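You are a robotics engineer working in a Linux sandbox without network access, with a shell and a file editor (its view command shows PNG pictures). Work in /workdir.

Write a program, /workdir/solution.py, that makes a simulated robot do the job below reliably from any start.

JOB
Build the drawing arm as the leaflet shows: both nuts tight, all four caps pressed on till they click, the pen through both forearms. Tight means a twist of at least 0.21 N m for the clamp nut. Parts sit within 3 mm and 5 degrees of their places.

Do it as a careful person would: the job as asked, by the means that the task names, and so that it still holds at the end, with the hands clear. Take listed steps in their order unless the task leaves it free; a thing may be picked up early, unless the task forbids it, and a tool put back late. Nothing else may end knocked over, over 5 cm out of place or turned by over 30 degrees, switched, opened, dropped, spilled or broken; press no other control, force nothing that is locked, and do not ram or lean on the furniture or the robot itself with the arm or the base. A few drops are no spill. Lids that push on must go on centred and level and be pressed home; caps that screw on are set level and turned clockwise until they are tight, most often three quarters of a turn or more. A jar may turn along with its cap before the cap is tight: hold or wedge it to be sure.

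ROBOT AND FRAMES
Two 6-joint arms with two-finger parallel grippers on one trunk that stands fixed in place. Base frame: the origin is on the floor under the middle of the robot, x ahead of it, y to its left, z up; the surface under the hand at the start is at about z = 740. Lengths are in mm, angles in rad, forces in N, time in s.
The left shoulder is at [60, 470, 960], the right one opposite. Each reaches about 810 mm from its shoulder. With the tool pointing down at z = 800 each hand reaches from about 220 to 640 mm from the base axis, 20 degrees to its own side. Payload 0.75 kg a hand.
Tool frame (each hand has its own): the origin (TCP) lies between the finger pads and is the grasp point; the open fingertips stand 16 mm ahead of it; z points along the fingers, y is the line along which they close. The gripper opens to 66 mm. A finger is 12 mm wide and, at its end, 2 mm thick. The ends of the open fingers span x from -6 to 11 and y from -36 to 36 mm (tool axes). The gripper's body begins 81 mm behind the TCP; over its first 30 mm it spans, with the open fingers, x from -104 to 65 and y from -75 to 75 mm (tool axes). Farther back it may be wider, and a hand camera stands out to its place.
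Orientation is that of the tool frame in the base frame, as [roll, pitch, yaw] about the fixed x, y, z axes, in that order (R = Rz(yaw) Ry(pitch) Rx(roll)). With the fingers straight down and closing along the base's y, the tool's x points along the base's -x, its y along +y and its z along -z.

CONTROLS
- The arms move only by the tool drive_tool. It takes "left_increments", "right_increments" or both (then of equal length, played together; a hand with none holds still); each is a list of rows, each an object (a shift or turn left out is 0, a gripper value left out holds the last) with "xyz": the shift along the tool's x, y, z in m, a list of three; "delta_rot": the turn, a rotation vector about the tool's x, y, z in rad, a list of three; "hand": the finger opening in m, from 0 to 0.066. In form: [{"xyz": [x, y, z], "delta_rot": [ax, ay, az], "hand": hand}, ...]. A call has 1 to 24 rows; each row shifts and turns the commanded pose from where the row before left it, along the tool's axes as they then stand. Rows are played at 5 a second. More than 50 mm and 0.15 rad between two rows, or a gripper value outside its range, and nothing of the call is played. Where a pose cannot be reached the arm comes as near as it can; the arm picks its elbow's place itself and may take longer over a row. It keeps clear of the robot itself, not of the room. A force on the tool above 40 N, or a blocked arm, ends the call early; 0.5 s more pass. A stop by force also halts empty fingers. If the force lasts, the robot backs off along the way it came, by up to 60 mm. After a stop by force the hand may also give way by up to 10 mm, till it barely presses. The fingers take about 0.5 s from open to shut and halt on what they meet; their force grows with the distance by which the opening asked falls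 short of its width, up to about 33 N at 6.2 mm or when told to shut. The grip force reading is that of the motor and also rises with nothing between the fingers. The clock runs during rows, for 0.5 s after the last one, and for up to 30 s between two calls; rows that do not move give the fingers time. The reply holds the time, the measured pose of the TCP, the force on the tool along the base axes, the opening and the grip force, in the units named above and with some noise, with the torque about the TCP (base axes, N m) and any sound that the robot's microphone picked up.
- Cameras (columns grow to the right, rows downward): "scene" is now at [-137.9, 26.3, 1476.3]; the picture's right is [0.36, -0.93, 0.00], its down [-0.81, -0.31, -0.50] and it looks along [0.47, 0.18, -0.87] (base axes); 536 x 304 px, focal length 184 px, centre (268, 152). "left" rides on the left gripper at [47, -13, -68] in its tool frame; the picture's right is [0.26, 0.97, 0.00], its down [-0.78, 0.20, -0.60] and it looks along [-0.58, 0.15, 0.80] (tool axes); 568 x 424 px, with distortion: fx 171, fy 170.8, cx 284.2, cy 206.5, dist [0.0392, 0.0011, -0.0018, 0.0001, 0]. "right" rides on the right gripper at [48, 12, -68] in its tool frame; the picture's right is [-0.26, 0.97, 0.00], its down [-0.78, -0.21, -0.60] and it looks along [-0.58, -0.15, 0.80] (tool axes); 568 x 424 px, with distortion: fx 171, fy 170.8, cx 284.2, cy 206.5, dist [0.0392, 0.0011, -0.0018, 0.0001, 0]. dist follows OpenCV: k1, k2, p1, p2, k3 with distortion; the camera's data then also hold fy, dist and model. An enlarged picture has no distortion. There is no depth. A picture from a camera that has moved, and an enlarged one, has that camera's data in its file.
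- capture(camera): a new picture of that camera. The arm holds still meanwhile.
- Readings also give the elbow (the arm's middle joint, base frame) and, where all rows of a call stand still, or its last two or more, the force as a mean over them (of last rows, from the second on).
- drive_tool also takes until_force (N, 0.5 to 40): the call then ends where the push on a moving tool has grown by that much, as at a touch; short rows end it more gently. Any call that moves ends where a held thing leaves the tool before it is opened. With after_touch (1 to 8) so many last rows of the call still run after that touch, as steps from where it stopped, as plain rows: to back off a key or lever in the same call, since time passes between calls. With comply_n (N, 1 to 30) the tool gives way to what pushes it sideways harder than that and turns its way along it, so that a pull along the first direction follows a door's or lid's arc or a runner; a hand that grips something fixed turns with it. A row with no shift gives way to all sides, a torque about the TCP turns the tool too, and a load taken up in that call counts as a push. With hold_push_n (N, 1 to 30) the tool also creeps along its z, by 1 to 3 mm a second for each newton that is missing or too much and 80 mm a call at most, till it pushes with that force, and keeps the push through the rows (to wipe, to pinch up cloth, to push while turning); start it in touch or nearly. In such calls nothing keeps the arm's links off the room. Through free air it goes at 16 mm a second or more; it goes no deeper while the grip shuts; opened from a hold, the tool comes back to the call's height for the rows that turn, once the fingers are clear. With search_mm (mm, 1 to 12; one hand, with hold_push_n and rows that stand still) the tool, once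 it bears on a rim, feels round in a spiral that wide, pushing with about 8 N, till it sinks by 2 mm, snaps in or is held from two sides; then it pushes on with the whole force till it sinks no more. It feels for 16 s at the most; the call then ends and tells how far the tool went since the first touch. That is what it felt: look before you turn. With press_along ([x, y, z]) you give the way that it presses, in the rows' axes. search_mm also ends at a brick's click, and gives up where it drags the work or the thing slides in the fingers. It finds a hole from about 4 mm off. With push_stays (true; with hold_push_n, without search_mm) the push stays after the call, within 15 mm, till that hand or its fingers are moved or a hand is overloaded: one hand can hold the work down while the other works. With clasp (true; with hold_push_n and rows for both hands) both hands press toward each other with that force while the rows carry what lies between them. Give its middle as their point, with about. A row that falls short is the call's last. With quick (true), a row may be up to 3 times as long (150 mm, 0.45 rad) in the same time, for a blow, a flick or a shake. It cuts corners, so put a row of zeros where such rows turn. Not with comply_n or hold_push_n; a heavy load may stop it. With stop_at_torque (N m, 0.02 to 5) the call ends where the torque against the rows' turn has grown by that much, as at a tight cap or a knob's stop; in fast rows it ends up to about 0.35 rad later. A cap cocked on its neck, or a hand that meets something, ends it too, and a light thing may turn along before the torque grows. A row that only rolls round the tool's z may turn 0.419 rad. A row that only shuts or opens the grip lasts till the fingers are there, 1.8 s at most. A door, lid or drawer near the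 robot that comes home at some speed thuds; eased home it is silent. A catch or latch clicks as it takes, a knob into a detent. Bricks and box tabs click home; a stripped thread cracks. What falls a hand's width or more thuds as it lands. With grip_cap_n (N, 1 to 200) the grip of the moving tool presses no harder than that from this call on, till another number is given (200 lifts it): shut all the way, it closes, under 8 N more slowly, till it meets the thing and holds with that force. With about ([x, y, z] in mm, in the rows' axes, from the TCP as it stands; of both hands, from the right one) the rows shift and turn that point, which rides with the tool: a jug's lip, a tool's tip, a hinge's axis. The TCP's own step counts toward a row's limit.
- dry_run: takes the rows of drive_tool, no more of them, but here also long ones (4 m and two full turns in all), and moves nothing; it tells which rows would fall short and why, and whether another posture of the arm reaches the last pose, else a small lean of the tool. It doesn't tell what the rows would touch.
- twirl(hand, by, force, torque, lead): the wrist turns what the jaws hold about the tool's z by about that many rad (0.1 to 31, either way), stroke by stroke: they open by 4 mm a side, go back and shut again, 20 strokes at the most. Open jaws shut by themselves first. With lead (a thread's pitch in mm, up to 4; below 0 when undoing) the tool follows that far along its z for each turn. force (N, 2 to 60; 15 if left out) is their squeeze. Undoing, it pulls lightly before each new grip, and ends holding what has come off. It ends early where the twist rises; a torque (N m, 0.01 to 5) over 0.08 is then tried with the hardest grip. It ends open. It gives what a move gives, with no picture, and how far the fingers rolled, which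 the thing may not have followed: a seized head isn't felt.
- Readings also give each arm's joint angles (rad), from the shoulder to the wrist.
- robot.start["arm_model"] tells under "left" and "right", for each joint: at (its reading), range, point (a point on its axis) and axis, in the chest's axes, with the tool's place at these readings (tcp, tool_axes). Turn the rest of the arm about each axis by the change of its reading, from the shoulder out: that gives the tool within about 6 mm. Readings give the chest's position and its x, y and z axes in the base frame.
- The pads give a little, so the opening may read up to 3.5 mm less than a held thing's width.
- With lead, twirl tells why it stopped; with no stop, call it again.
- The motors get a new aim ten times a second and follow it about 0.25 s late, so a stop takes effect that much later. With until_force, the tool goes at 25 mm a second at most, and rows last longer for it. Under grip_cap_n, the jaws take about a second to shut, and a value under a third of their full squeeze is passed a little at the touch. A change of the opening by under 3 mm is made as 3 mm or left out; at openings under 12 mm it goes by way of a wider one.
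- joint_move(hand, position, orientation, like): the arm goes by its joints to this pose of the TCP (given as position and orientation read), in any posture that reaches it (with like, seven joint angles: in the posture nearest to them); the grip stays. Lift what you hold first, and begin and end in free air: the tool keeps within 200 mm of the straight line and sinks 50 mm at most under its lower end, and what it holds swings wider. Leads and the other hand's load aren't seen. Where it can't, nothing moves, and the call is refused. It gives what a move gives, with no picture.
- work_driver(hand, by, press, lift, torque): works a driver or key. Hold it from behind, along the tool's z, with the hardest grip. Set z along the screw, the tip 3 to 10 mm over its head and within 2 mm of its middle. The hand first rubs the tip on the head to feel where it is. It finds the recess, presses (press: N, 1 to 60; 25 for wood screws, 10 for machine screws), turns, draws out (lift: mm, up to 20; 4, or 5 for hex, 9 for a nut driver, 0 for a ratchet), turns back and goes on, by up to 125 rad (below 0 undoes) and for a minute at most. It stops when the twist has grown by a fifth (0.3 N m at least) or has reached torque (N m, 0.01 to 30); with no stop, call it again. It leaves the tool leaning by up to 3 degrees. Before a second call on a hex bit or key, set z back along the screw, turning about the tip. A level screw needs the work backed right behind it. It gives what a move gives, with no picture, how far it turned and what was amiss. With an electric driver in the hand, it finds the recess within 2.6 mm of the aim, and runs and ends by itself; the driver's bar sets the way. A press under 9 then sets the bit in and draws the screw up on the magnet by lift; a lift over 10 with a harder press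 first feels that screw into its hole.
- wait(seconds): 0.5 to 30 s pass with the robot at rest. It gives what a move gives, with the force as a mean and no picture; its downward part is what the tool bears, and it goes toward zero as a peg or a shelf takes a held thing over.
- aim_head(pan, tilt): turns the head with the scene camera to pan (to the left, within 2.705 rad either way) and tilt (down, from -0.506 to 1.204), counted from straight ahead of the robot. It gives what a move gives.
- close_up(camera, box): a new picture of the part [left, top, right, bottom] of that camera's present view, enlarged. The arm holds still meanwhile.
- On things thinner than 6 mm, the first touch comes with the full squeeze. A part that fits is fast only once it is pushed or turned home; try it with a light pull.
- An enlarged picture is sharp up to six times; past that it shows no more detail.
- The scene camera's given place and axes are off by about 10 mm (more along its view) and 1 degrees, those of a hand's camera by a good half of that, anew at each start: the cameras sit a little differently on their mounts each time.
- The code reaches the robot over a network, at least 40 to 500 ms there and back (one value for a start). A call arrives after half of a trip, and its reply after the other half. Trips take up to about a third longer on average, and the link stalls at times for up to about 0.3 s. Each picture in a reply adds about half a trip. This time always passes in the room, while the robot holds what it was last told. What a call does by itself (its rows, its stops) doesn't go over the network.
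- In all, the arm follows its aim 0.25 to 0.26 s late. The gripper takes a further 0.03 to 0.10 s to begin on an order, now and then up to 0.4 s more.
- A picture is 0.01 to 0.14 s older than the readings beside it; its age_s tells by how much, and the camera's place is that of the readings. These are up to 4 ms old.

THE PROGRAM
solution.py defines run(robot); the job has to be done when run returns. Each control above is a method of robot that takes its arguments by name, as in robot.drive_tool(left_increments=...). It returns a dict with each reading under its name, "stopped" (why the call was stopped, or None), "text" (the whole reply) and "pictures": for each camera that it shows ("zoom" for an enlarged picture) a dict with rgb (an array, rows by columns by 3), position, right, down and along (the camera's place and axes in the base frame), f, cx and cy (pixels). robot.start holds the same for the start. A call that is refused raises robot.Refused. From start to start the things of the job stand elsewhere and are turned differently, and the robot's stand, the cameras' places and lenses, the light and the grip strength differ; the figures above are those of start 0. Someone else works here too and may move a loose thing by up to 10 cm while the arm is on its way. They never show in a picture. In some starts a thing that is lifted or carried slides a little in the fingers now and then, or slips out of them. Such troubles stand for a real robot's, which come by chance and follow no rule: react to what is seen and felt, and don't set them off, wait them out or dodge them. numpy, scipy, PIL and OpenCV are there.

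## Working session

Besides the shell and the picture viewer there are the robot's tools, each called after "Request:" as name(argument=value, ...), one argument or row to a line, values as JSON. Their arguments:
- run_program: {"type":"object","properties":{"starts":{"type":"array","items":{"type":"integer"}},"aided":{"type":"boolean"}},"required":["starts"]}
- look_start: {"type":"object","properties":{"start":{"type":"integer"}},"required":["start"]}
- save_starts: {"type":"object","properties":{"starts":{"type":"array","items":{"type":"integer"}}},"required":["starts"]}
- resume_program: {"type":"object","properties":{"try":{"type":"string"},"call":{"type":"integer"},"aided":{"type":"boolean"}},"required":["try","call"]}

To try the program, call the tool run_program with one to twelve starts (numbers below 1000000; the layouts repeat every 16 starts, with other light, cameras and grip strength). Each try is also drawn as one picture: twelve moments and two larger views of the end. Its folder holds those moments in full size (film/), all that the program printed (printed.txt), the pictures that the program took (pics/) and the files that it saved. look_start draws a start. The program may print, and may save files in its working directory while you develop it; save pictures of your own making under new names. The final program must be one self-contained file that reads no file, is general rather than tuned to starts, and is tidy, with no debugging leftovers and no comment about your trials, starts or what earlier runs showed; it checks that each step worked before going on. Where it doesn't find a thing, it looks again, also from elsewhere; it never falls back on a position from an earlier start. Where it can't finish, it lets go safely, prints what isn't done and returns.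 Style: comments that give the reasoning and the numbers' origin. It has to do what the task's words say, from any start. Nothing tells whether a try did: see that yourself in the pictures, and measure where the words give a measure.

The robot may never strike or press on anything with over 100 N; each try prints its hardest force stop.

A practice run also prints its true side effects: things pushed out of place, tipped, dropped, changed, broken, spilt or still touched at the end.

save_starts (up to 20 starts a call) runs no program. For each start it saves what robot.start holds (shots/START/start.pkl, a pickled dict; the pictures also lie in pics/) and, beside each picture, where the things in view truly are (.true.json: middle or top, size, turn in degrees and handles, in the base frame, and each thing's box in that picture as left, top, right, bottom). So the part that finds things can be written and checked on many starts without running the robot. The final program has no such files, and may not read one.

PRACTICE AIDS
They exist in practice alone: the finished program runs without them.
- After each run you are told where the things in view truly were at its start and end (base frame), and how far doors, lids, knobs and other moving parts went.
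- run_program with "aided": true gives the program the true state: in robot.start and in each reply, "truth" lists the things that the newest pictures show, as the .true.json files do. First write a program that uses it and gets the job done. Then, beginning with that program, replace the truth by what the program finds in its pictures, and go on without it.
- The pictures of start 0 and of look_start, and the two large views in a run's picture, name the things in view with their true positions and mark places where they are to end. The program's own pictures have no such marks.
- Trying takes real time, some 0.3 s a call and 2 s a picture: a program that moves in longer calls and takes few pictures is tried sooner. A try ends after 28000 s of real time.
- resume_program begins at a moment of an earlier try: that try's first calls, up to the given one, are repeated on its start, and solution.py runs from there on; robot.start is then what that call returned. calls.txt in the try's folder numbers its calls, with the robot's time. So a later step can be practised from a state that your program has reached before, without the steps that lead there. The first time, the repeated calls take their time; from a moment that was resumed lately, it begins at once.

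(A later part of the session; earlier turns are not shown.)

```bash
cd /workdir && sed -n 1,520p src/i_build.py
```

```text
# ----------------------------------------------------------------------------------------------
# Building: the leaflet's steps, and how each part is brought to its seat.
# ----------------------------------------------------------------------------------------------

CAPS, FOREARMS = (SHAFT_CAP, ELBOW_CAP), (FOOTED, PLAIN)
PITCH = 1.25   # of the studs' thread, from how far a nut sinks in a turn
TIGHT = 0.37   # N m as read: the job's 0.21, the joint's friction, and a third to spare
STROKE = 5.8   # rad, nearly all that the last joint has


class Step:
    """One part's place: its pose on the part that carries it (None: the base).

    entry: how high over that place the two first meet. home: how high the part stops when merely let down.
    """

    def __init__(self, name, kind, carrier, pose, entry, home=0.0):
        self.name, self.kind, self.carrier, self.pose, self.entry, self.home = name, kind, carrier, pose, entry, home
        self.part = None


def leaflet():
    """The steps in the leaflet's order. Heights follow from the parts' sizes."""
    sides = (('left', 1), ('right', -1))
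    servos = [Step(f'{name} servo', SERVO, None, flat(*POCKET * [1, k], 10), 12) for name, k in sides]
    slate = Step('slate', SLATE, None, flat(SLATE_X, 0, 10, np.pi / 2), 4)
    bar = Step('clamp bar', BAR, None, flat(STUD[0], 0, 46, np.pi / 2), 23)
    nuts = [Step(f'{name} nut', NUT, None, flat(*STUD * [1, k], 54), 15, 7.5) for name, k in sides]
    left, right = uppers = [Step(f'{name} upper arm', UPPER_ARM, servo, flat(SHAFT_X, 0, 38, k * rad(135)), 22)
                            for (name, k), servo in zip(sides, servos)]
    shaft_caps = [Step(f'{name} shaft cap', SHAFT_CAP, servo, flat(SHAFT_X, 0, 52), 8, 2.5) for (name, _), servo in zip(sides, servos)]
    layers = [Step('right ring', RING, right, flat(UPPER, 0, 8), 28), Step('footed forearm', FOOTED, left, flat(UPPER, 0, 8), 28),
              Step('left ring', RING, left, flat(UPPER, 0, 18), 18), Step('plain forearm', PLAIN, right, flat(UPPER, 0, 18), 18)]
    elbow_caps = [Step(f'{name} elbow cap', ELBOW_CAP, upper, flat(UPPER, 0, 28), 8, 2.5) for (name, _), upper in zip(sides, uppers)]
    pen = Step('pen', PEN, None, flat(0, 0, 16), 60)
    return servos + [slate, bar] + nuts + uppers + shaft_caps + layers + elbow_caps + [pen]


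class Builder(Bench):
    def __init__(self, robot):
        super().__init__(robot)
        self.steps = leaflet()
        self.done = set()
        self.tasks = [('bring the base within reach', self.bring_base_near, None)]
        nuts = [step for step in self.steps if step.kind is NUT]
        for step in self.steps:
            if step.kind is PEN:
                self.tasks += [(f'line up the {other.name}', self.line_up, other) for other in self.steps if other.kind in FOREARMS]
            self.tasks.append((f'fit the {step.name}', self.fit_part, step))
            if step.kind in CAPS:
                self.tasks.append((f'press the {step.name} home', self.press_again if step.kind is SHAFT_CAP else self.pinch, step))
            if step in nuts:
                self.tasks.append((f'run the {step.name} down', self.run_down, step))
            if step in nuts[1:]:  # both are down before either is tightened, so that the bar lies level
                self.tasks += [(f'tighten the {nut.name}', self.tighten, nut) for nut in nuts[::-1]]

    def built(self, kind):
        return [step.part for step in self.steps if step.kind is kind and step.part]

    def unseat(self, step):
        step.part.seated, step.part = False, None
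        self.done -= {name for name, _, other in self.tasks if other is step}

    def seat(self, step):
        """Where a step's part belongs, as things stand: straight under the point where it enters."""
        pose = (step.carrier.part.pose if step.carrier else self.world.base) @ step.pose
        place, yaw = at(pose, step.entry * Z) - step.entry * Z, yaw_of(pose)
        if step.kind in (*FOREARMS, PEN):
            # The forearms meet where the circles round the two elbows cross, on the slate's side.
            left, right = (at(upper.pose, [UPPER, 0, 18]) for upper in self.built(UPPER_ARM))
            meeting = (left + right) / 2 + cross(Z, unit(left - right)) * math.sqrt(FORE ** 2 - norm(left - right) ** 2 / 4)
            if step.kind is PEN:  # its cone swings each forearm to that point
                return flat(*meeting[:2], place[2])
            yaw = angle_about(Z, X, meeting - place)
        if step.carrier and step.carrier.kind is UPPER_ARM:
            # An upper arm droops by a degree or two on its shaft, and its pin leans with it. A push leans it further,
            # which jams a part that leans less than the pin and frees one that leans more.
            return frame(place) @ turn(cross(Z, pose[:3, 2]) + rad(1.5) * pose[:3, 1]) @ turn(Z * yaw)
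        return flat(*place, yaw)

    # ------------------------------------------------------------------------------ making room

    def bring_base_near(self, _):
        """Slides the base to where both hands reach all of it, as far as the mat and the stands allow."""
        world, (x, y) = self.world, self.world.mat[:2, 3]
        goal = flat(np.clip(402, x - 120, x), np.clip(0, y - 85, y + 87), MAT, yaw_of(world.mat))
        way = [moved(world.base, gap(world.base, goal) * share) for share in np.linspace(0, 1, 9)]

        def swept(points, margin):
            return np.any([(np.abs(at(inv(pose), points)[:, :2]) < np.array([117.5, 100]) + margin + 12).all(1) for pose in way], 0)

        for part in world.loose():
            if not part.kind.stand and swept(at(part.pose, part.shape.corners), 0).any():
                move = self.fetch(part, lambda: plan_stopover(self.arms, world, part, [], swept)[1])
                self.put_down(move.arm, move.put.pose, move.put.opening)
                part.pose = move.stopover
        self.drag_base(goal)

    def drag_base(self, goal):
        """Grips the base across a pocket and slides it slowly."""
        world, choices = self.world, []
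        for arm, lean, yaw in itertools.product(self.arms, rad(np.arange(-45, 46, 5)), (0, np.pi)):
            hold = flat(POCKET[0] - 12, arm.sign * POCKET[1], 18, yaw) @ turn(Y * lean) @ DOWN @ frame(-PAD)
            choices.append((stance_cost(arm, world.base @ hold) + stance_cost(arm, goal @ hold), arm, hold))
        cost, arm, hold = min(choices, key=score_of)
        if cost == np.inf:
            raise Trouble('the base is out of reach')
        self.travel(arm, shift(z=60) @ world.base @ hold, opening=42, rest=2)
        self.measure_base(arm)
        arm.settle(shift(z=16) @ world.base @ hold, 2)
        arm.descend(world.base @ hold)
        arm.grip(0)
        arm.glide(goal @ hold, step=5, rest=2)
        pose = arm.pose @ inv(hold)
        world.move_base(flat(*pose[:2, 3], MAT, yaw_of(pose)))
        self.lift(arm, 60, opening=42, wait=4)
        self.measure_base(arm)

    def measure_base(self, arm):
        self.fit_base([arm.look(at(self.world.base, [POCKET[0], 0, 20])[None], 80)], at(self.world.base, [POCKET[0], 0, 20]))

    def fit_base(self, views, point, load=()):
        """Finds the base, which slides at a touch, anew. It is fitted turning about the point that matters most."""
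        world, known, offset = self.world, self.world.base, frame(-point) @ self.world.base
        for reach, yaws in ((8, [0]), (35, np.arange(-7, 8) * 0.04)):
            starts = [frame(point) @ turn(Z * yaw) @ offset for yaw in yaws]
            world.move_base(max((slide(views[0], BASE, start, reach, [*load, *world.riders()]) for start in starts), key=score_of)[1])
            blockers = [*load] + [(part.shape, part.pose, 1.0) for part in world.parts
                                  if norm(part.middle - point) < 170 and not (self.busy.load and self.busy.load[0] is part)]
            pose, share, _ = fit([(view, BASE, offset, blockers) for view in views], world.base @ inv(offset),
                                 (5, 5, 0.7, 0.004, 0.004, 0.08), (12, 8, 4, 3))
            note('base', views[0], [(BASE, pose @ offset, blockers)], share, gap(known, pose @ offset))
            world.move_base(pose @ offset if share > 0.55 else known)
            if share > 0.55:
                return
        raise Trouble('the base is not where it was')

    # ------------------------------------------------------------------------------ fetching

    def fetch(self, part, plan, needless=lambda: False, lift=14):
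        """Looks at a part, plans with what the look showed, and picks it up. Returns the move."""
        move = plan()
        for _ in range(4):
            # Where the far view allows no plan, a close one may.
            arm, tool = (move.arm, move.take.tool) if move else self.vantage(part)
            before = part.pose
            sharp = self.inspect(arm, part, tool)
            if sharp and needless():
                return None
            move = plan()
            if move and sharp and move.arm is arm and norm(at(before, part.kind.middle) - part.middle) < 25:
                self.take(part, move)
                if lift:
                    self.lift(arm, lift)
                return move
        raise Trouble(f'no way was found to take the {part.kind.name}')

    def vantage(self, part):
        """An arm and a pose of its hand to look at a part from."""
        poses = [frame(part.middle + 25 * Z) @ turn(Z * yaw) @ turn(Y * lean) @ DOWN
                 for yaw in np.arange(12) * np.pi / 6 for lean in (-0.8, -0.4, 0, 0.4, 0.7)]
        return min(itertools.product(self.arms, poses), key=lambda choice: min(stance_cost(*choice), 9 + choice[0].strain(choice[1])))

    def plan_for(self, step, part):
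        """The next move for a part: straight to its seat, or to a stopover where that is much the easier."""
        seats = [self.seat(step)]
        move = plan_carry(self.arms, Terrain(self.world, part), part, seats)
        if move is None or move.cost > 2.2:
            cost, stopover = plan_stopover(self.arms, self.world, part, seats)
            if stopover and (move is None or cost - stopover.cost < move.put.cost + move.grasp.cost - 0.5):
                return stopover
        return move

    def choose(self, step):
        """Of the loose parts of a kind, one that is in the way at the seat, or else the one on the seat's side."""
        if not any(part.kind is step.kind for part in self.world.loose()):
            self.search(step.kind)
        place = self.seat(step)[:3, 3]
        side = np.sign(at(inv(self.world.base), place)[1])
        return max((part for part in self.world.loose() if part.kind is step.kind),
                   key=lambda part: side * part.middle[1] + 2000 * (norm((part.middle - place)[:2]) < part.kind.radius + 10))

    def search(self, kind):
        """Looks with the hands' cameras for a part that the head's camera has not found, round the base first."""
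        world = self.world
        for x, y in [(60, 70), (60, -70), (-90, 90), (-90, -90), (170, 70), (170, -70),
                     (100, 290), (-110, 290), (100, -290), (-110, -290), (-20, 480), (-20, -480)]:
            spot = Part(kind, world.base @ shift(x, y, 70))
            arm, tool = self.vantage(spot)
            self.travel(arm, arm.raised(tool, MAT + 170), opening=66, rest=2)
            view = arm.look(spot.middle[None] * [1, 1, 0] + MAT * Z, 120)
            others = world.akin(spot)
            found = [identify(view, world, kind, patch) for patch in patches(view, world, kind) if not claimed(view, world, patch, others)]
            found = [(score, pose) for score, pose in found if score > (0.55 if kind is SERVO else 0.65)]
            note('search', view, [(kind.shape, pose) for _, pose in found], kind.name, [score for score, _ in found])
            if found:
                return world.parts.append(Part(kind, max(found, key=score_of)[1]))
        raise Trouble(f'no {kind.name} is to be seen')

    def fit_part(self, step):
        part = self.choose(step)
        for _ in range(5):
            # A part that is found in its place may stay, but a shaft cap is pressed on in the same grip.
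            move = self.fetch(part, lambda: self.plan_for(step, part), lambda: step.kind is not SHAFT_CAP and self.in_place(step, part))
            if move:
                say('move', move.arm.side, move.stopover is None, round(move.cost, 2), 'lean', np.degrees(np.arcsin(move.put.tool[2, 0])), move.grasp.middle, move.take.opening, move.put.opening)
                if move.stopover is not None:
                    self.put_down(move.arm, move.put.pose, move.put.opening)
                    part.pose = move.stopover
                    continue
                self.assemble(step, move)
            part.seated, step.part = True, part
            return
        raise Trouble(f'the {part.kind.name} could not be turned the right way')

    # ------------------------------------------------------------------------------ fitting together

    def measure_seat(self, arm, step, views):
        """Fits the base, then the part that carries the seat, each turning about the seat so that it is found best."""
        world, held = self.world, (arm.load or [])[:1]
        load = [(arm.load[0].shape, views[0].tool @ arm.load[1], 1.0)] if arm.load else []
        self.fit_base(views, self.seat(step)[:3, 3] + step.entry * Z, load)
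        if step.carrier:
            part = step.carrier.part
            blockers = load + world.blockers(part.middle, part, *held)
            offset = frame(-self.seat(step)[:3, 3] - step.entry * Z) @ part.pose
            start = slide(views[0], part.shape, part.pose, 5, blockers)[1]
            pose, share, _ = fit([(view, part.shape, offset, blockers) for view in views], start @ inv(offset), (2, 2, 0.5, 0.01, 0.01, 0.05))
            note('carrier', views[-1], [(part.shape, pose @ offset, blockers)], share, gap(part.pose, pose @ offset), np.degrees(tilt_of(pose @ offset)))
            part.pose = pose @ offset

    def aim(self, step, move):
        """Brings the held part near its seat and measures both from there. Returns the tool's pose for seating it."""
        arm, boxy = move.arm, step.kind in (SERVO, SLATE, BAR)
        for _ in range(2):
            seat = self.seat(step)
            joint = at(seat, step.kind.shape.edges[::9, :3] * [1, 1, 0] + step.entry * Z if boxy else
                       [(4 * math.cos(a), 4 * math.sin(a), step.entry - d) for a in np.arange(8) * np.pi / 4 for d in (0, 4, 8)])
            self.travel(arm, self.viewpoint(arm, self.tool_for(arm, step, move), step.entry + 12, joint), rest=3)
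            points = np.vstack([joint, at(arm.pose @ arm.load[1], step.kind.shape.corners)])
            near = points if boxy else np.vstack([joint, at(arm.pose @ arm.load[1], [(0, 0, 0), (0, 0, 12)])])
            views = [arm.look(points, 40), arm.look(near, 11)]
            self.measure_load(arm, views[::-1])
            self.measure_seat(arm, step, views)
< truncated lines 245-252 >
...]) for alike in step.kind.alike]
        return min(tools, key=lambda tool: norm(gap(tool, move.put.tool)[3:]))

    def assemble(self, step, move):
        arm = move.arm
        part, snaps = arm.load[0], self.link.count('snap')
        for _ in range(4):
            on_pin = step.carrier and step.carrier.kind is UPPER_ARM  # 7 N there lever the shaft cap off
            if (self.insert(arm, self.aim(step, move), step.entry, step.home, 2 if on_pin else np.inf)
                    and (step.kind is not SHAFT_CAP or self.press(arm, snaps))):
                break
        else:
            raise Trouble(f'the {step.name} does not go on')
        self.release(arm, move.put.opening, 30)
        self.check(arm, step, part)

    def check(self, arm, step, part):
        """Looks whether a part that was just let go sits in its place."""
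        views = [arm.look(at(part.pose, part.shape.corners), margin) for margin in (45, 15)]
        self.measure_seat(arm, step, views)
        seat, blockers = self.seat(step), self.world.blockers(part.middle, part)
        # Once free it may have sunk on, so the fit starts both from where it was let go and from its seat.
        starts = [part.pose, min((seat @ shift(z=step.home * (step.kind is not SHAFT_CAP)) @ alike for alike in step.kind.alike),
                                 key=lambda pose: norm(gap(pose, part.pose)[3:]))]
        poses = [refine(views[1:], part.kind, slide(views[1], part.shape, start, 4, blockers)[1], blockers, 2, 0.03) for start in starts]
        score, part.pose = max(((likeness(views[1], part.kind, pose, blockers), pose) for pose in poses), key=score_of)
        note('after', views[1], [(part.shape, part.pose, blockers)], score, part.pose[:3, 3] - seat[:3, 3], np.degrees([tilt_of(part.pose), wrap(yaw_of(part.pose) - yaw_of(seat), 2 * np.pi / part.kind.fold)]))
        if step.kind is not SHAFT_CAP and not (score > 0.45 and self.in_place(step, part)):
            raise Trouble(f'the {step.name} is not in its place')

    def in_place(self, step, part):
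        """Whether a part is on its seat. The fits leave it under a millimetre of play, so one that has missed lies
        far too high or far aside; the limits are the camera's errors. A slate that has missed rests on a 4 mm guide."""
        seat = self.seat(step)
        off = part.pose[:3, 3] - seat[:3, 3]
        yaw = abs(wrap(yaw_of(part.pose) - yaw_of(seat), 2 * np.pi / step.kind.fold)) * (step.kind.fold < 24)
        if step.kind is SLATE and at(part.pose, part.shape.corners)[:, 2].max() > seat[2, 3] + 6 + 2.6:
            return False
        return (norm(off[:2]) < (3.5 if step.kind is PEN else 5) and -4 < off[2] < step.home + 3 and tilt_of(part.pose) < rad(6)
                and yaw < rad(7))

    def press(self, arm, snaps):
        """Presses the held cap, harder by steps, until it clicks."""
        push, steps = arm.winding(3.5, arm.load[1][:3, 3]), 0
        while steps < 9 and self.link.count('snap') == snaps:
            arm.nudge([push * k / 2 for k in (1, 2)], rest=2)
            steps += 1
            say('press', steps, arm.pose[:3, 3], arm.push, self.link.count('snap') - snaps)
        arm.nudge([-push * steps * k / 2 for k in (1, 2)])
        return self.link.count('snap') > snaps

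    def all_clicked(self):
        """Whether every cap that is on has clicked: one snaps as it goes home, and pops as it comes loose."""
        return self.link.count('snap') - self.link.count('pop') >= len(self.built(SHAFT_CAP) + self.built(ELBOW_CAP))

    def suspects(self, step):
        """The other caps that are on and may be the loose one."""
        return [other for name, _, other in self.undone() if name.startswith('press') and other.part and other is not step]

    def press_again(self, step):
        """Presses a shaft cap that has been levered loose back home, where it sits."""
        if self.all_clicked() or not step.part:
            return
        part, snaps = step.part, self.link.count('snap')
        self.unseat(step)
        # It is held high up, so that the fingertips do not come down on the upper arm.
        move = self.fetch(part, lambda: plan_move(self.arms, Terrain(self.world, part), part.kind, *[[shift(z=3) @ part.pose]] * 2), lift=0)
        say('loose cap at', part.pose[:3, 3] - self.seat(step)[:3, 3])
        on_shaft = self.in_place(step, part)
        clicked = on_shaft and self.press(move.arm, snaps)
        self.release(move.arm, move.put.opening, 30)
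        part.pose = shift(z=-3) @ part.pose
        if not (clicked or on_shaft and self.suspects(step)):
            raise Trouble(f'the {step.name} does not click')
        part.seated, step.part = True, part
        self.done.add(f'fit the {step.name}')

    def pinch(self, step):
        """Presses an elbow cap home between the fingers. A push from above would lever the upper arm off its shaft."""
        if self.all_clicked():
            return
        self.park()
        arm, tool = plan_pinch(self.arms, self.world, step.carrier.part)
        ready, bias, snaps = tool @ shift(z=-STAND_OFF), arm.bias, self.link.count('snap')
        high = shift(z=PINCH_HEIGHT - ready[2, 3]) @ ready
        say('pinch', arm.side, tool[:3, 3], np.degrees(arm.angles_for(tool)).tolist(), tool[:3, 2] * 10)
        arm.sync(arm.angles_for(high))
        try:
            arm.glide(shift(z=20) @ ready, opening=66, grip_cap_n=200)
            arm.settle(ready, 2)
            tool = self.sight_elbow(arm, step) @ tool
            arm.glide(tool, step=5, rest=2)
            for _ in range(2):
                arm.point_at(tool)
                arm.grip(0, rows=7)
                say('pinched', arm.opening, arm.miss(tool, PAD)[:3], self.link.count('snap') - snaps)
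                note('pinch', arm.look(at(tool, PAD)[None], 40), [])
                arm.grip(66)
                if self.link.count('snap') > snaps:
                    return
            if not self.suspects(step):
                self.world.failed.append(ready)
                raise Trouble(f'the {step.name} does not click')
        finally:
            arm.glide(ready, step=6, opening=66, wait=3)
            say('backed', arm.miss(ready, PAD)[:3])
            arm.glide(high)
            arm.bias = bias
            arm.sync(self.park_angles(arm))

    def sight_elbow(self, arm, step):
        """The shift by which the camera finds an elbow away from where it was expected in this unusual posture."""
        upper, cap = step.carrier.part, step.part
        view = arm.look(np.vstack([at(part.pose, part.shape.corners) for part in (upper, cap)]), 8)
        pivot = frame(at(upper.pose, [UPPER, 0, STACK / 2]))
        sights = [(view, other.part.shape, inv(pivot) @ other.part.pose, self.world.blockers(other.part.middle, other.part))
                  for other in self.steps if step.carrier in (other, other.carrier) and other.part]
        starts = [slide(view, shape, pivot @ offset, 8, blockers, level=False)[1] @ inv(offset) for _, shape, offset, blockers in sights]
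        pose, share, _ = max((fit(sights, start, (3, 3, 3, 0.004, 0.004, 0.004), (12, 8, 4, 3), pivot) for start in starts), key=lambda found: found[1])
        score = likeness(view, cap.kind, refine([view], cap.kind, pose @ inv(pivot) @ cap.pose, (), 2), ())
        note('elbow', view, [(shape, pose @ offset, blockers) for _, shape, offset, blockers in sights], share, score, gap(pivot, pose))
        if score < 0.55:
            self.unseat(step)
        if share < 0.35 or not step.part:
            raise Trouble(f'the {step.name} is not where it was')
        return frame(pose[:3, 3] - pivot[:3, 3])

    def line_up(self, step):
        """Swings a forearm that has crept round its pin back, until its far hole is within reach of the pen's cone."""
        part = step.part
        for _ in range(4):
            arm, tool = self.vantage(Part(RING, part.pose @ shift(x=60)))
            points = at(part.pose, part.shape.edges[::7, :3])
            self.travel(arm, self.viewpoint(arm, tool, 50, points), opening=66, rest=2)
            view = arm.look(points, 35)
            self.fit_base([view], part.middle)
            blockers = self.world.blockers(part.middle, part)
            slid = sorted((slide(view, part.shape, part.pose @ turn(Z * yaw), 2, blockers) for yaw in np.arange(-20, 21) * 0.03), key=score_of)
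            poses = [refine([view], part.kind, pose, blockers) for pose in [part.pose] + [pose for _, pose in slid[-2:]]]
            score, part.pose = max(((likeness(view, part.kind, pose, blockers), pose) for pose in poses), key=score_of)
            askew = wrap(yaw_of(self.seat(step)) - yaw_of(part.pose))
            note('forearm', view, [(part.shape, part.pose, blockers)], score, np.degrees(askew), part.pose[:3, 3] - self.seat(step)[:3, 3])
            if score > 0.5 and abs(askew) < rad(1.9):
                return
            move = score > 0.5 and plan_move(self.arms, Terrain(self.world, part), part.kind, [part.pose], [part.pose @ turn(Z * askew)])
            if not move:
                break
            self.take(part, move)
            move.arm.glide(move.put.pose @ inv(move.arm.load[1]), step=3, rest=2)
            self.release(move.arm, move.put.opening, 30)
        raise Trouble(f'the {step.name} is askew')

    # ------------------------------------------------------------------------------ the nuts

    def over_nut(self, arm, nut):
        """The hand's pose with its axis through a nut, as upright as the arm's reach allows, wound back for a stroke."""
        middle = at(nut.pose, [0, 0, 9])
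        outward = unit((middle - arm.chain.shoulder) * [1, 1, 0])
        for lean in rad(np.arange(0, 25, 0.5)):
            pose = frame(middle) @ turn(cross(outward, Z) * lean) @ DOWN @ shift(z=-12 - 10 * lean)
            if arm.chain.stretch(frame(-arm.offset) @ pose) < STRETCH + 3:
                break
        return arm.pose_at(np.r_[arm.angles_for(pose)[:5], -arm.chain.clockwise * STROKE / 2])

    def measure_nut(self, arm, step):
        """How high a nut is over its seat. Its place also tells how the base has crept; after more than a little, that is looked at."""
        part = step.part
        for again in (True, False):
            view = arm.look(at(part.pose, part.shape.corners), 14)
            blockers = self.world.blockers(part.middle, part)
            starts = [slide(view, part.shape, shift(z=z) @ part.pose, 6)[1] for z in (0, -3)]
            poses = [refine([view], NUT, start, blockers, 4, 0.01, (16, 12, 8, 4, 3)) for start in starts]
            score, pose = max(((likeness(view, NUT, pose, blockers), pose) for pose in poses), key=score_of)
            off = pose[:3, 3] - self.seat(step)[:3, 3]
            note('nut', view, [(part.shape, pose)], score, off, np.degrees(pose[:2, 2]))
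            if score > 0.55 and norm(off[:2]) < (2.5 if again else 4) and off[2] < 12:
                self.world.move_base(shift(*off[:2]) @ self.world.base)
                part.pose = flat(*pose[:3, 3])
                return off[2]
            if again:
                self.measure_base(arm)
        self.unseat(step)
        raise Trouble(f'the {step.name} is not on its stud')

    def reach_nut(self, step):
        """Brings the nearer hand round a nut, open and centred. Returns the arm and the nut's height."""
        arm = min(self.arms, key=lambda arm: norm(arm.chain.shoulder - step.part.middle))
        above = shift(z=18) @ self.over_nut(arm, step.part)
        if self.busy is not arm or norm(gap(arm.pose, above) / [15, 15, 15, 0.2, 0.2, 0.2]) > 1:
            self.travel(arm, above, opening=42, rest=2)
        height = self.measure_nut(arm, step)
        tool = self.over_nut(arm, step.part)
        arm.settle(shift(z=9) @ tool, 1.4, 12 * Z)
        arm.descend(tool, 12 * Z)
        say('reach', arm.miss(tool, 12 * Z)[:3], 'lean', np.degrees(np.arccos(-tool[2, 2])))
        return arm, height

    def leave_nut(self, arm):
        """Opens and rises before rolling back: the hand sags during a stroke, and would sweep the base along."""
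        self.lift(arm, 20, opening=42, wait=4, grip_cap_n=200)
        arm.roll(-STROKE / 2 - arm.wrist)

    def run_down(self, step):
        """Turns a nut down stroke by stroke, with a light grip that gives where the two axes differ."""
        for _ in range(14):
            arm, height = self.reach_nut(step)
            arm.grip(0, grip_cap_n=8, rows=6)
            stopped, turned = arm.wind(STROKE, 0.4, 0.1)
            self.leave_nut(arm)
            step.part.pose = shift(z=-PITCH * turned / (2 * np.pi)) @ step.part.pose
            if stopped and height - PITCH * turned / (2 * np.pi) < 1.2:
                return
        raise Trouble(f'the {step.name} does not go down')

    def tighten(self, step):
        """Turns a nut slowly with the full grip, and then by hairs, until the wrist stands still under the twist."""
        for _ in range(3):
            arm, height = self.reach_nut(step)
            if height > 2:
                break
            arm.grip(0)
            tight = False
            for _ in range(14):
                if tight or arm.wrist > STROKE / 2 - 0.6:
                    break
                if arm.wind(0.45, 0.02, 0.3 - np.clip(arm.torque - 0.05, 0, 0.2))[0]:
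                    tight = self.strain_nut(arm)
            self.leave_nut(arm)
            if tight:
                return
        self.done.discard(f'run the {step.name} down')
        raise Trouble(f'the {step.name} is not tight')

    def strain_nut(self, arm):
        """Winds the wrist up like a spring (15 N m / rad) against a nut. Returns whether the nut has borne the twist."""
        for _ in range(5):
            before = arm.wrist
            arm.roll(np.clip((TIGHT + 0.03 - arm.torque) / 15, 0.005, 0.02), 0.007)
            say('strain', arm.torque, np.degrees(arm.wrist - before))
            if arm.torque > TIGHT:
                return True
        return False

    # ------------------------------------------------------------------------------ the whole job

    def undone(self):
        return [task for task in self.tasks if task[0] not in self.done]

    def recover(self):
        """Frees the hand and takes a fresh look at the table."""
        if self.busy:
            self.world.failed.append(self.busy.pose)
            self.free_hand(self.busy)
        self.survey()

    def build(self):
        failures, muddled = collections.Counter(), False
        while self.undone() and max(failures.values(), default=0) < 5:
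            (name, work, step), pops = self.undone()[0], self.link.count('pop')
            try:
                if muddled:
                    self.recover()
                muddled = False
                say('TASK', name)
                work(step)
                self.done.add(name)
                checkpoint(self, name)
            except Trouble as trouble:
                say('TROUBLE', name + ':', trouble, loud=True)
```

```bash
cd /workdir && sed -n 240,256p src/i_build.py; sed -n 518,530p src/i_build.py; cat src/h_work.py
```

```text
            points = np.vstack([joint, at(arm.pose @ arm.load[1], step.kind.shape.corners)])
            near = points if boxy else np.vstack([joint, at(arm.pose @ arm.load[1], [(0, 0, 0), (0, 0, 12)])])
            views = [arm.look(points, 40), arm.look(near, 11)]
            self.measure_load(arm, views[::-1])
            self.measure_seat(arm, step, views)
            if norm(gap(seat, self.seat(step))[:2]) < 9:  # else the seat is outside the closer picture
                break
        tool = self.tool_for(arm, step, move)
        self.check_room(arm, tool)
        return tool

    def tool_for(self, arm, step, move):
        tools = [self.seat(step) @ alike @ inv(arm.load[1]) for alike in step.kind.alike]
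        return min(tools, key=lambda tool: norm(gap(tool, move.put.tool)[3:]))

    def assemble(self, step, move):
        arm = move.arm
                checkpoint(self, name)
            except Trouble as trouble:
                say('TROUBLE', name + ':', trouble, loud=True)
                failures[name] += 1
                muddled = True
            if self.link.count('pop') > pops:  # a push has levered some cap loose
                self.done -= {name for name, _, _ in self.tasks if name.startswith('press')}
# ----------------------------------------------------------------------------------------------
# Handling: looking, picking up, putting down.
# ----------------------------------------------------------------------------------------------

class Bench:
    """Both arms and the cameras, with what they know of the table."""

    def __init__(self, robot):
        self.link = Link(robot)
        self.arms = [Arm(self.link, 'left'), Arm(self.link, 'right')]
        self.world = self.lens = self.eye = self.gain = None
        self.busy = None  # the arm that is not parked

    # ------------------------------------------------------------------------------ getting ready

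    def park_angles(self, arm):
        return arm.angles_for(shift(280, arm.sign * 500, 1030) @ DOWN)  # out of the scene camera's way

    def set_up(self):
        for arm in self.arms:
            arm.sync(self.park_angles(arm))
        base = self.find_base()
        sightings = []
        for arm in self.arms:
            gains = []
            for angles in calibration_poses(arm, base, 10):
                arm.swing_to(angles, rest=2)
                view = arm.look(at(base, BASE.corners), 20)
                seen, share, information = sight_base(view, base, 1)
                if share > 0.6:
                    sightings.append((arm, view.angles, inv(view.pose) @ seen, information))
                    gains.append(mat_gain(view, seen))
            if len(gains) < 6:
                raise Trouble(f'the {arm.side} hand does not see the base')
            arm.gain = np.median(np.vstack(gains), 0)
            arm.swing_to(self.park_angles(arm))
        self.world = World(solve_calibration(self.arms, sightings, base)[0])
        self.survey(first=True)

    def scene_close_up(self, box):
        return self.link.call('close_up', camera='scene', box=box)['pictures']['zoom']

    def find_base(self):
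        """The base's rough pose: the teal patch of its size."""
        for pan in (-0.1, 0.35, -0.55):
            self.link.call('aim_head', pan=pan, tilt=0.87)
            self.lens = self.link.call('capture', camera='scene')['pictures']['scene']
            wide = View(self.lens, self.lens['rgb'].mean() / self.lens['rgb'].mean((0, 1)))
            for outline in cv2.findContours(wide.painted(TEAL), cv2.RETR_EXTERNAL, cv2.CHAIN_APPROX_NONE)[0]:
                (x, y), sides, angle = cv2.minAreaRect(wide.on_level(outline[:, 0], MAT + 10)[:, :2].astype(np.float32))
                if abs(max(sides) - 235) < 45 and abs(min(sides) - 200) < 40:
                    view = View(self.scene_close_up(zoom_box(self.lens, at(inv(wide.pose), [[x, y, MAT]]), 150)))
                    seen, share, _ = sight_base(view, flat(x, y, MAT, wrap(rad(angle), np.pi / 2)), 0.5)
                    if share > 0.6:
                        return flat(*view.on_level(view.project(seen[:3, 3]), MAT), yaw_of(seen))
        raise Trouble('the base is not to be seen')

    def survey(self, first=False):
        """Finds the base and the loose parts in a mosaic of enlarged pictures from the head's camera."""
        self.park()
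        world, wide = self.world, View(self.lens)
        field = [(x, y, 0) for x in (-270, 260) for y in (-620, 500)] + [(130, -370, 120)]
        pixel = wide.project(at(world.mat, field))
        low, high, tile = pixel.min(0).clip(0, wide.size), pixel.max(0).clip(0, wide.size), wide.size // 5
        steps = [np.linspace(a, b - t, int(np.ceil((b - a) / (t - 3)))).astype(int) for a, b, t in zip(low, high, tile)]
        view = View(stitch([self.scene_close_up(np.r_[corner, corner + tile].tolist()) for corner in itertools.product(*steps)]))
        if first:
            # The base and the mat, whose place the hands have measured, tell where this camera truly is.
            seen = sight_base(view, world.base, 0.5)[0]
            seen = fit([(view, shape, np.eye(4), ()) for shape in (BASE, MAT_SHAPE)], seen, (10, 10, 10, 0.02, 0.02, 0.02),
                       (12, 8, 4, 3))[0]
            self.gain, self.eye = np.median(mat_gain(view, seen), 0), world.base @ inv(seen) @ view.pose
            wide.pose, wide.gain = self.eye, self.gain
            world.leaflet = find_leaflet(wide, world.mat)
        view.pose, view.gain = self.eye, self.gain
        if not first:
            world.move_base(max((slide(view, BASE, world.base @ turn(Z * yaw), 115) for yaw in np.arange(-14, 15) * 0.05), key=score_of)[1])
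            pose = fit([(view, BASE, np.eye(4), world.riders())], world.base, (20, 20, 0.1, 1e-4, 1e-4, 0.2), (16, 12, 8, 4, 3))[0]
            note('survey', view, [(BASE, pose)], pose[:2, 3], np.degrees(yaw_of(pose)))
            world.move_base(flat(*pose[:2, 3], MAT, yaw_of(pose)))
        world.parts = [part for part in world.parts if part.seated] + find_parts(view, world)
        if first:
            world.stands = {part.kind: flat(*part.pose[:3, 3], yaw_of(part.pose)) for part in world.parts if part.kind.stand}

    # ------------------------------------------------------------------------------ getting about

    def park(self):
        if self.busy:
            self.travel(self.busy, self.busy.pose_at(self.park_angles(self.busy)))
            self.busy = None

    def outline(self, arm):
        """Points on the hand and on what it holds, in the tool's frame."""
        points = [PALM_POINTS, finger_points(round(arm.opening))[::-3]]
        return np.vstack(points + ([at(arm.load[1], arm.load[0].shape.edges[::4, :3])] if arm.load else []))

    def travel(self, arm, goal, clear=10, margin=10, **options):
        """Up, across and down again, no higher than needed, so that what slips does not fall far."""
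        if arm.strain(goal) > 1.6 or goal[2, 2] > -0.4:
            raise Trouble(f'the {arm.side} hand cannot get there')
        if self.busy is not arm:
            self.park()
            self.busy = arm
        if self.link.calls > arm.synced + 25 and not arm.load:
            with contextlib.suppress(Trouble):
                arm.sync(arm.chain.inverse(arm.aim))
        terrain, points, start = Terrain(self.world, *(arm.load or [])[:1]), self.outline(arm), arm.pose
        for height in np.arange(min(start[2, 3], goal[2, 3]), 1040, 15):
            a, b = arm.raised(start, height), arm.raised(goal, height)
            across = arm.arc(arm.angles_for(a), arm.angles_for(b))
            stops = np.array([arm.angles_for(a)] + across)
            checks = np.vstack([stops] + [stops[:-1] + share * np.diff(stops, axis=0) for share in (1 / 3, 2 / 3)])
            if all(terrain.room(at(arm.pose_at(angles), points), margin) > clear for angles in checks):
                break
        up, down = arm.line(start, a, 12), arm.line(b, goal, 12)
        arm.follow(up + up[-1:] + across + across[-1:] + down, **options)
        if (np.abs(arm.angles - down[-1]) > [0.012, 0.03, 0.04, 0.02, 0.02, 0.02]).any():  # far more than friction explains
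            say('resync', (arm.angles - down[-1]) * 1000 / [1, 1, 1, 57.3, 57.3, 57.3], arm.bias * 1000 / [1, 1, 1, 57.3, 57.3, 57.3])
            arm.bias = np.zeros(6)
            arm.sync(arm.aim_for(down[-1], 0))

    def viewpoint(self, arm, tool, clear, points):
        """A pose near a tool pose, at least so many mm over it, from which the hand's camera sees these points."""
        terrain, outline, best = Terrain(self.world, *(arm.load or [])[:1]), self.outline(arm), (-np.inf, None)
        sideways = [np.zeros(3)] + [r * turn(Z * k * np.pi / 4)[:3, 0] for r in (18, 36) for k in range(8)]
        for rise, side in itertools.product((0, 15, 35, 60), sideways):
            pose = frame(side + (clear + rise) * Z) @ tool
            eye = at(inv(pose), (pose @ arm.mount)[:3, 3])
            local = at(inv(pose), points)
            seen = at(inv(arm.mount), local)
            shown = (np.abs(seen[:, :2]) < seen[:, 2:] * [1.2, 0.95]).all(1) & (seen[:, 2] > 45)
            shown &= ~fingers_shape(round(arm.opening)).hides(local, eye, 2.0)
            if arm.load:
                shown &= ~arm.load[0].shape.hides(at(inv(arm.load[1]), local), at(inv(arm.load[1]), eye), 2.0)
            score = shown.mean() - (rise + norm(side)) / 300 - 3 * max(arm.strain(pose) - 1, 0) - 2 * near_trunk(pose)
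            if score > best[0] and terrain.room(at(pose, outline), 5) > 6:
                best = score, pose
        return arm.raised(tool, tool[2, 3] + clear + 80) if best[1] is None else best[1]

    # ------------------------------------------------------------------------------ loose parts

    def inspect(self, arm, part, tool):
        """Looks at a loose part from near a tool pose and corrects its pose."""
        kind, world = part.kind, self.world
        points = at(part.pose, part.shape.edges[::7, :3])
        self.travel(arm, self.viewpoint(arm, tool, 35, points), rest=2)
        for margin in (12, 110):
            view = arm.look(points, margin)
            view.blockers = view.blockers if margin < 50 else [(fingers_shape(round(arm.opening)), view.tool, 2.0)]
            near = sorted((patch for patch in patches(view, world, kind) if not claimed(view, world, patch, world.akin(part))),
                          key=lambda patch: norm(patch.pixel - view.project(part.middle)))
            score, pose = recognise(view, world, kind, [part.pose], [part])
            if score < 0.85 or kind in (SHAFT_CAP, ELBOW_CAP):
                score, pose = max([(score, pose)] + [identify(view, world, kind, patch, [part]) for patch in near[:2]], key=score_of)
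            note('inspect', view, [(part.shape, pose)], kind.name, score, gap(part.pose, pose))
            if score > (0.55 if kind is SERVO else 0.65):  # black on black shows few edges
                part.pose = pose
                if kind in STAND_DEPTH and kind in world.stands and norm(gap(world.stands[kind], pose)[:3]) < 6:
                    world.stands[kind] = flat(*pose[:3, 3], yaw_of(pose))
                return margin < 50
        world.refuted.append((kind, part.middle))
        raise Trouble(f'the {kind.name} is not where it was')

    def take(self, part, move):
        """Closes the hand on a part."""
        arm, grasp, tool = move.arm, move.grasp, move.take.tool
        above = np.clip(at(part.pose, part.shape.corners)[:, 2].max() - at(tool, PAD)[2], 0, 12) + 9
        self.travel(arm, shift(z=above + 8) @ tool, opening=move.take.opening)
        arm.settle(shift(z=above) @ tool, 1.4)
        arm.descend(tool)
        before = arm.pose
        arm.grip(0)
        say('grip', arm.opening, 'miss', gap(tool, before), gap(before, arm.pose))
        if abs(arm.opening + 1.2 - grasp.width) > 2.5:
            raise Trouble(f'the fingers missed the {part.kind.name}')
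        # The pads centre the part and square it up; the rest stays as it was when they shut.
        held = inv(arm.pose) @ move.take.pose
        line = held[:3, :3] @ grasp.tool[:3, 1]
        middle = at(held, grasp.middle)
        held = frame(middle * [1, 0, 1]) @ swing(line, Y) @ frame(-middle) @ held
        arm.load, arm.gripped = (part, held), arm.opening

    def lift(self, arm, height, **options):
        pose = arm.pose
        arm.glide(arm.raised(pose, pose[2, 3] + height), step=5, **options)

    def measure_load(self, arm, views):
        """Fits the held part's pose in the hand; between the pads it can only slide along them and turn about their line."""
        part, held = arm.load
        view, pad = views[0], views[0].tool @ frame(PAD)
        offset = frame(-PAD) @ held
        sights = [(view, part.shape, offset, ()) for view in views]

        def fitted(start, spread, prior):
            pose = fit(sights, start, spread, (12, 8, 4, 3), prior)[0]
            return likeness(view, part.kind, pose @ offset, ()), pose

        def slid(turned, down, reach):
            start = shift(z=-down) @ pad @ turn(Y * turned) @ offset
            return slide(view, part.shape, start, reach, level=False)[1] @ inv(offset)

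        # A short part's tilt is known better from how it lay than from a picture, unless the picture plainly says otherwise.
        tilt = 0.04 if part.kind in (UPPER_ARM, FOOTED, PLAIN) else 0.005
        found = [fitted(start, (1.5, 0.3, 1.5, 0.004, tilt, 0.02), pad) for start in (pad, slid(0, 0, 4))]
        starts = [slid(turned, down, 10) for turned in (0, -0.12, 0.12, -0.3, 0.3, -0.5, 0.5, -0.75, 0.75, -1, 1) for down in (0, 6)]
        found += [(score - 0.05, pose) for score, pose in
                  (fitted(start, (8, 0.3, 8, 0.004, 0.2, 0.02), pad) for start in starts[:2 if max(found, key=score_of)[0] > 0.85 else None])]
        score, pose = max(found, key=score_of)
        note('load', view, [(part.shape, pose @ offset)], part.kind.name, score, twist(inv(pad) @ pose), max(found[:2], key=score_of)[0])
        if score < (0.45 if part.kind is SERVO else 0.58):
            raise Trouble(f'the {part.kind.name} is not in the hand as it should be')
        arm.load = part, inv(view.tool) @ pose @ offset

    def release(self, arm, opening, height=25):
        part, held = arm.load
        part.pose, arm.load, arm.gripped = arm.pose @ held, None, None
        self.lift(arm, height, opening=opening, wait=4)

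    def put_down(self, arm, pose, opening):
        """Sets the held part down on the table, the mat, the base or its stand."""
        part = arm.load[0]
        depth = STAND_DEPTH.get(part.kind, 0) * (tilt_of(pose) < 0.1)
        self.travel(arm, shift(z=depth + 18) @ pose @ inv(arm.load[1]), rest=2)
        self.measure_load(arm, [arm.look(at(arm.pose @ arm.load[1], part.shape.corners), 12)])
        tool = pose @ inv(arm.load[1])
        self.check_room(arm, tool)
        if depth:
            if not self.insert(arm, tool, depth):
                raise Trouble(f'the {part.kind.name} does not go onto its stand')
        else:
            arm.settle(shift(z=7) @ tool, 2.5)
            arm.descend(shift(z=-1) @ tool)
        self.release(arm, opening)

    def check_room(self, arm, tool):
        """The loaded hand's pose differs from the planned one by as much as the part has moved in the fingers."""
        terrain = Terrain(self.world, arm.load[0])
        say('room', arm.strain(tool), terrain.room(at(tool, PALM_POINTS), 5), terrain.room(at(tool, finger_points(round(arm.opening + 1.2))), 1))
        if (arm.strain(tool) > 1.22 or terrain.room(at(tool, PALM_POINTS), 5) < 2
                or terrain.room(at(tool, finger_points(round(arm.opening + 1.2))), 1) < -2):
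            raise Trouble(f'the {arm.load[0].kind.name} has turned in the hand')

    # ------------------------------------------------------------------------------ close fits

    def insert(self, arm, tool, entry, home=0.0, most=np.inf):
        """Lowers the held part onto a pin or into a pocket that it meets at a height (entry) over its seat.

        The arm's scatter is as large as the play, so the part often lands on the rim; it is then rubbed
        about until it drops in. A light touch neither turns it in the fingers nor drags the base.
        most: the push (N) to ease off to before rubbing.
        """
        kind, point = arm.load[0].kind, arm.load[1][:3, 3]
        self.travel(arm, shift(z=entry + 15) @ tool, clear=3, margin=2)
        arm.settle(shift(z=entry + 7) @ tool, 1.2, point)
        for size in (2.3, 2.3, 3.5, 3.5, None):
            if self.feel_down(arm, shift(z=home) @ tool, point, entry - home) < 1.8:
                return True
            miss = arm.miss(tool, point)
            if size:
                if arm.push - np.median(arm.idle_pushes) > most + 1:
                    arm.nudge([arm.winding(most + np.median(arm.idle_pushes) - arm.push, point)])
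                arm.rub(point, miss[:2] * (-miss[2] > entry - 1.5), size, 0.02 if kind in (SERVO, SLATE, BAR) else 0.045)
                say('rubbed', -arm.miss(tool, point)[:3], arm.push)
        # It may be home after all, and have slid in the fingers.
        self.measure_load(arm, [arm.look(at(arm.pose @ arm.load[1], kind.shape.corners), 8)])
        return at(arm.pose, arm.load[1][:3, 3])[2] - at(tool, point)[2] < home + 1.8

    def feel_down(self, arm, tool, point, free=np.inf):
        """Sinks toward a pose by small steps until something holds the hand up. Returns how high over the pose.

        Down to the height free nothing can touch yet, and the wrist keeps putting the aim right.
        """
        usual, lag, miss = np.median(arm.idle_pushes), 0.0, arm.miss(tool, point)
        idle = np.clip(arm.idle_pushes[-1], usual, usual + 1.5)
        for _ in range(40):
            height = -miss[2]
            # Through free air the push reads within 2 N of its usual value, and the hand lags by a millimetre.
            if height < 0.7 or arm.push > idle + (1 if lag > 2.2 else 3.2):
                break
            depth = height - free + 3 if free + 1 < height < free + 4 else np.clip(5 + idle - arm.push, 2, 4)
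            depth = min(depth, height + 1.5)
            arm.sink(depth, point, 0.6 * miss * (height > free + 1))
            miss = arm.miss(tool, point)
            short = depth - (height + miss[2])
            lag = 0.0 if short < 1 else lag + short
            say('sunk', -miss[:3], 'lag', lag, 'push', arm.push - idle)
        return -miss[2]

    # ------------------------------------------------------------------------------ after a mishap

    def free_hand(self, arm):
        """Leaves a hand empty and clear of everything."""
        part, arm.gripped = arm.load and arm.load[0], None
        if part and arm.opening > 2.5 and part.kind in STAND_DEPTH and part.kind in self.world.stands:
            stands = [self.world.stands[part.kind] @ alike for alike in part.kind.alike]
            cost, stand = min(((stance_cost(arm, stand @ inv(arm.load[1])), stand) for stand in stands), key=score_of)
            with contextlib.suppress(Trouble):
                if cost < np.inf:
                    return self.put_down(arm, stand, arm.opening + 14)
        self.let_go(arm)

    def let_go(self, arm):
        """Frees a hand, whatever it holds and however: it feels its way down onto a free spot before it opens."""
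        part, arm.gripped = arm.load and arm.load[0], None
        if part and arm.opening > 2.5:
            self.lift(arm, 30)
            terrain = Terrain(self.world, part)
            spots = next(filter(None, (free_spots(self.arms, self.world, terrain, part, nowhere, int(reach))
                                       for reach in np.linspace(part.kind.radius + 20, 10, 5))))
            hang = 2 * part.kind.radius
            tools = [frame(spot + 3 * Z) @ turn(Z * yaw) @ frame(axes=arm.pose[:3, :3]) @ shift(z=-16)
                     for spot in spots for yaw in np.arange(12) * np.pi / 6]
            tool = min(tools, key=lambda tool: arm.strain(shift(z=hang) @ tool) + arm.strain(tool)
                       + (terrain.room(at(tool, PALM_POINTS), 7) < 4) * 9)
            self.travel(arm, shift(z=hang) @ tool, clear=hang)
            arm.drop_in(shift(z=hang - 6) @ tool, 0.5)
            say('let go at', self.feel_down(arm, tool, PAD))
        arm.load = None
        self.lift(arm, 40, opening=min(arm.opening + 12, 66), wait=4, grip_cap_n=200)
```

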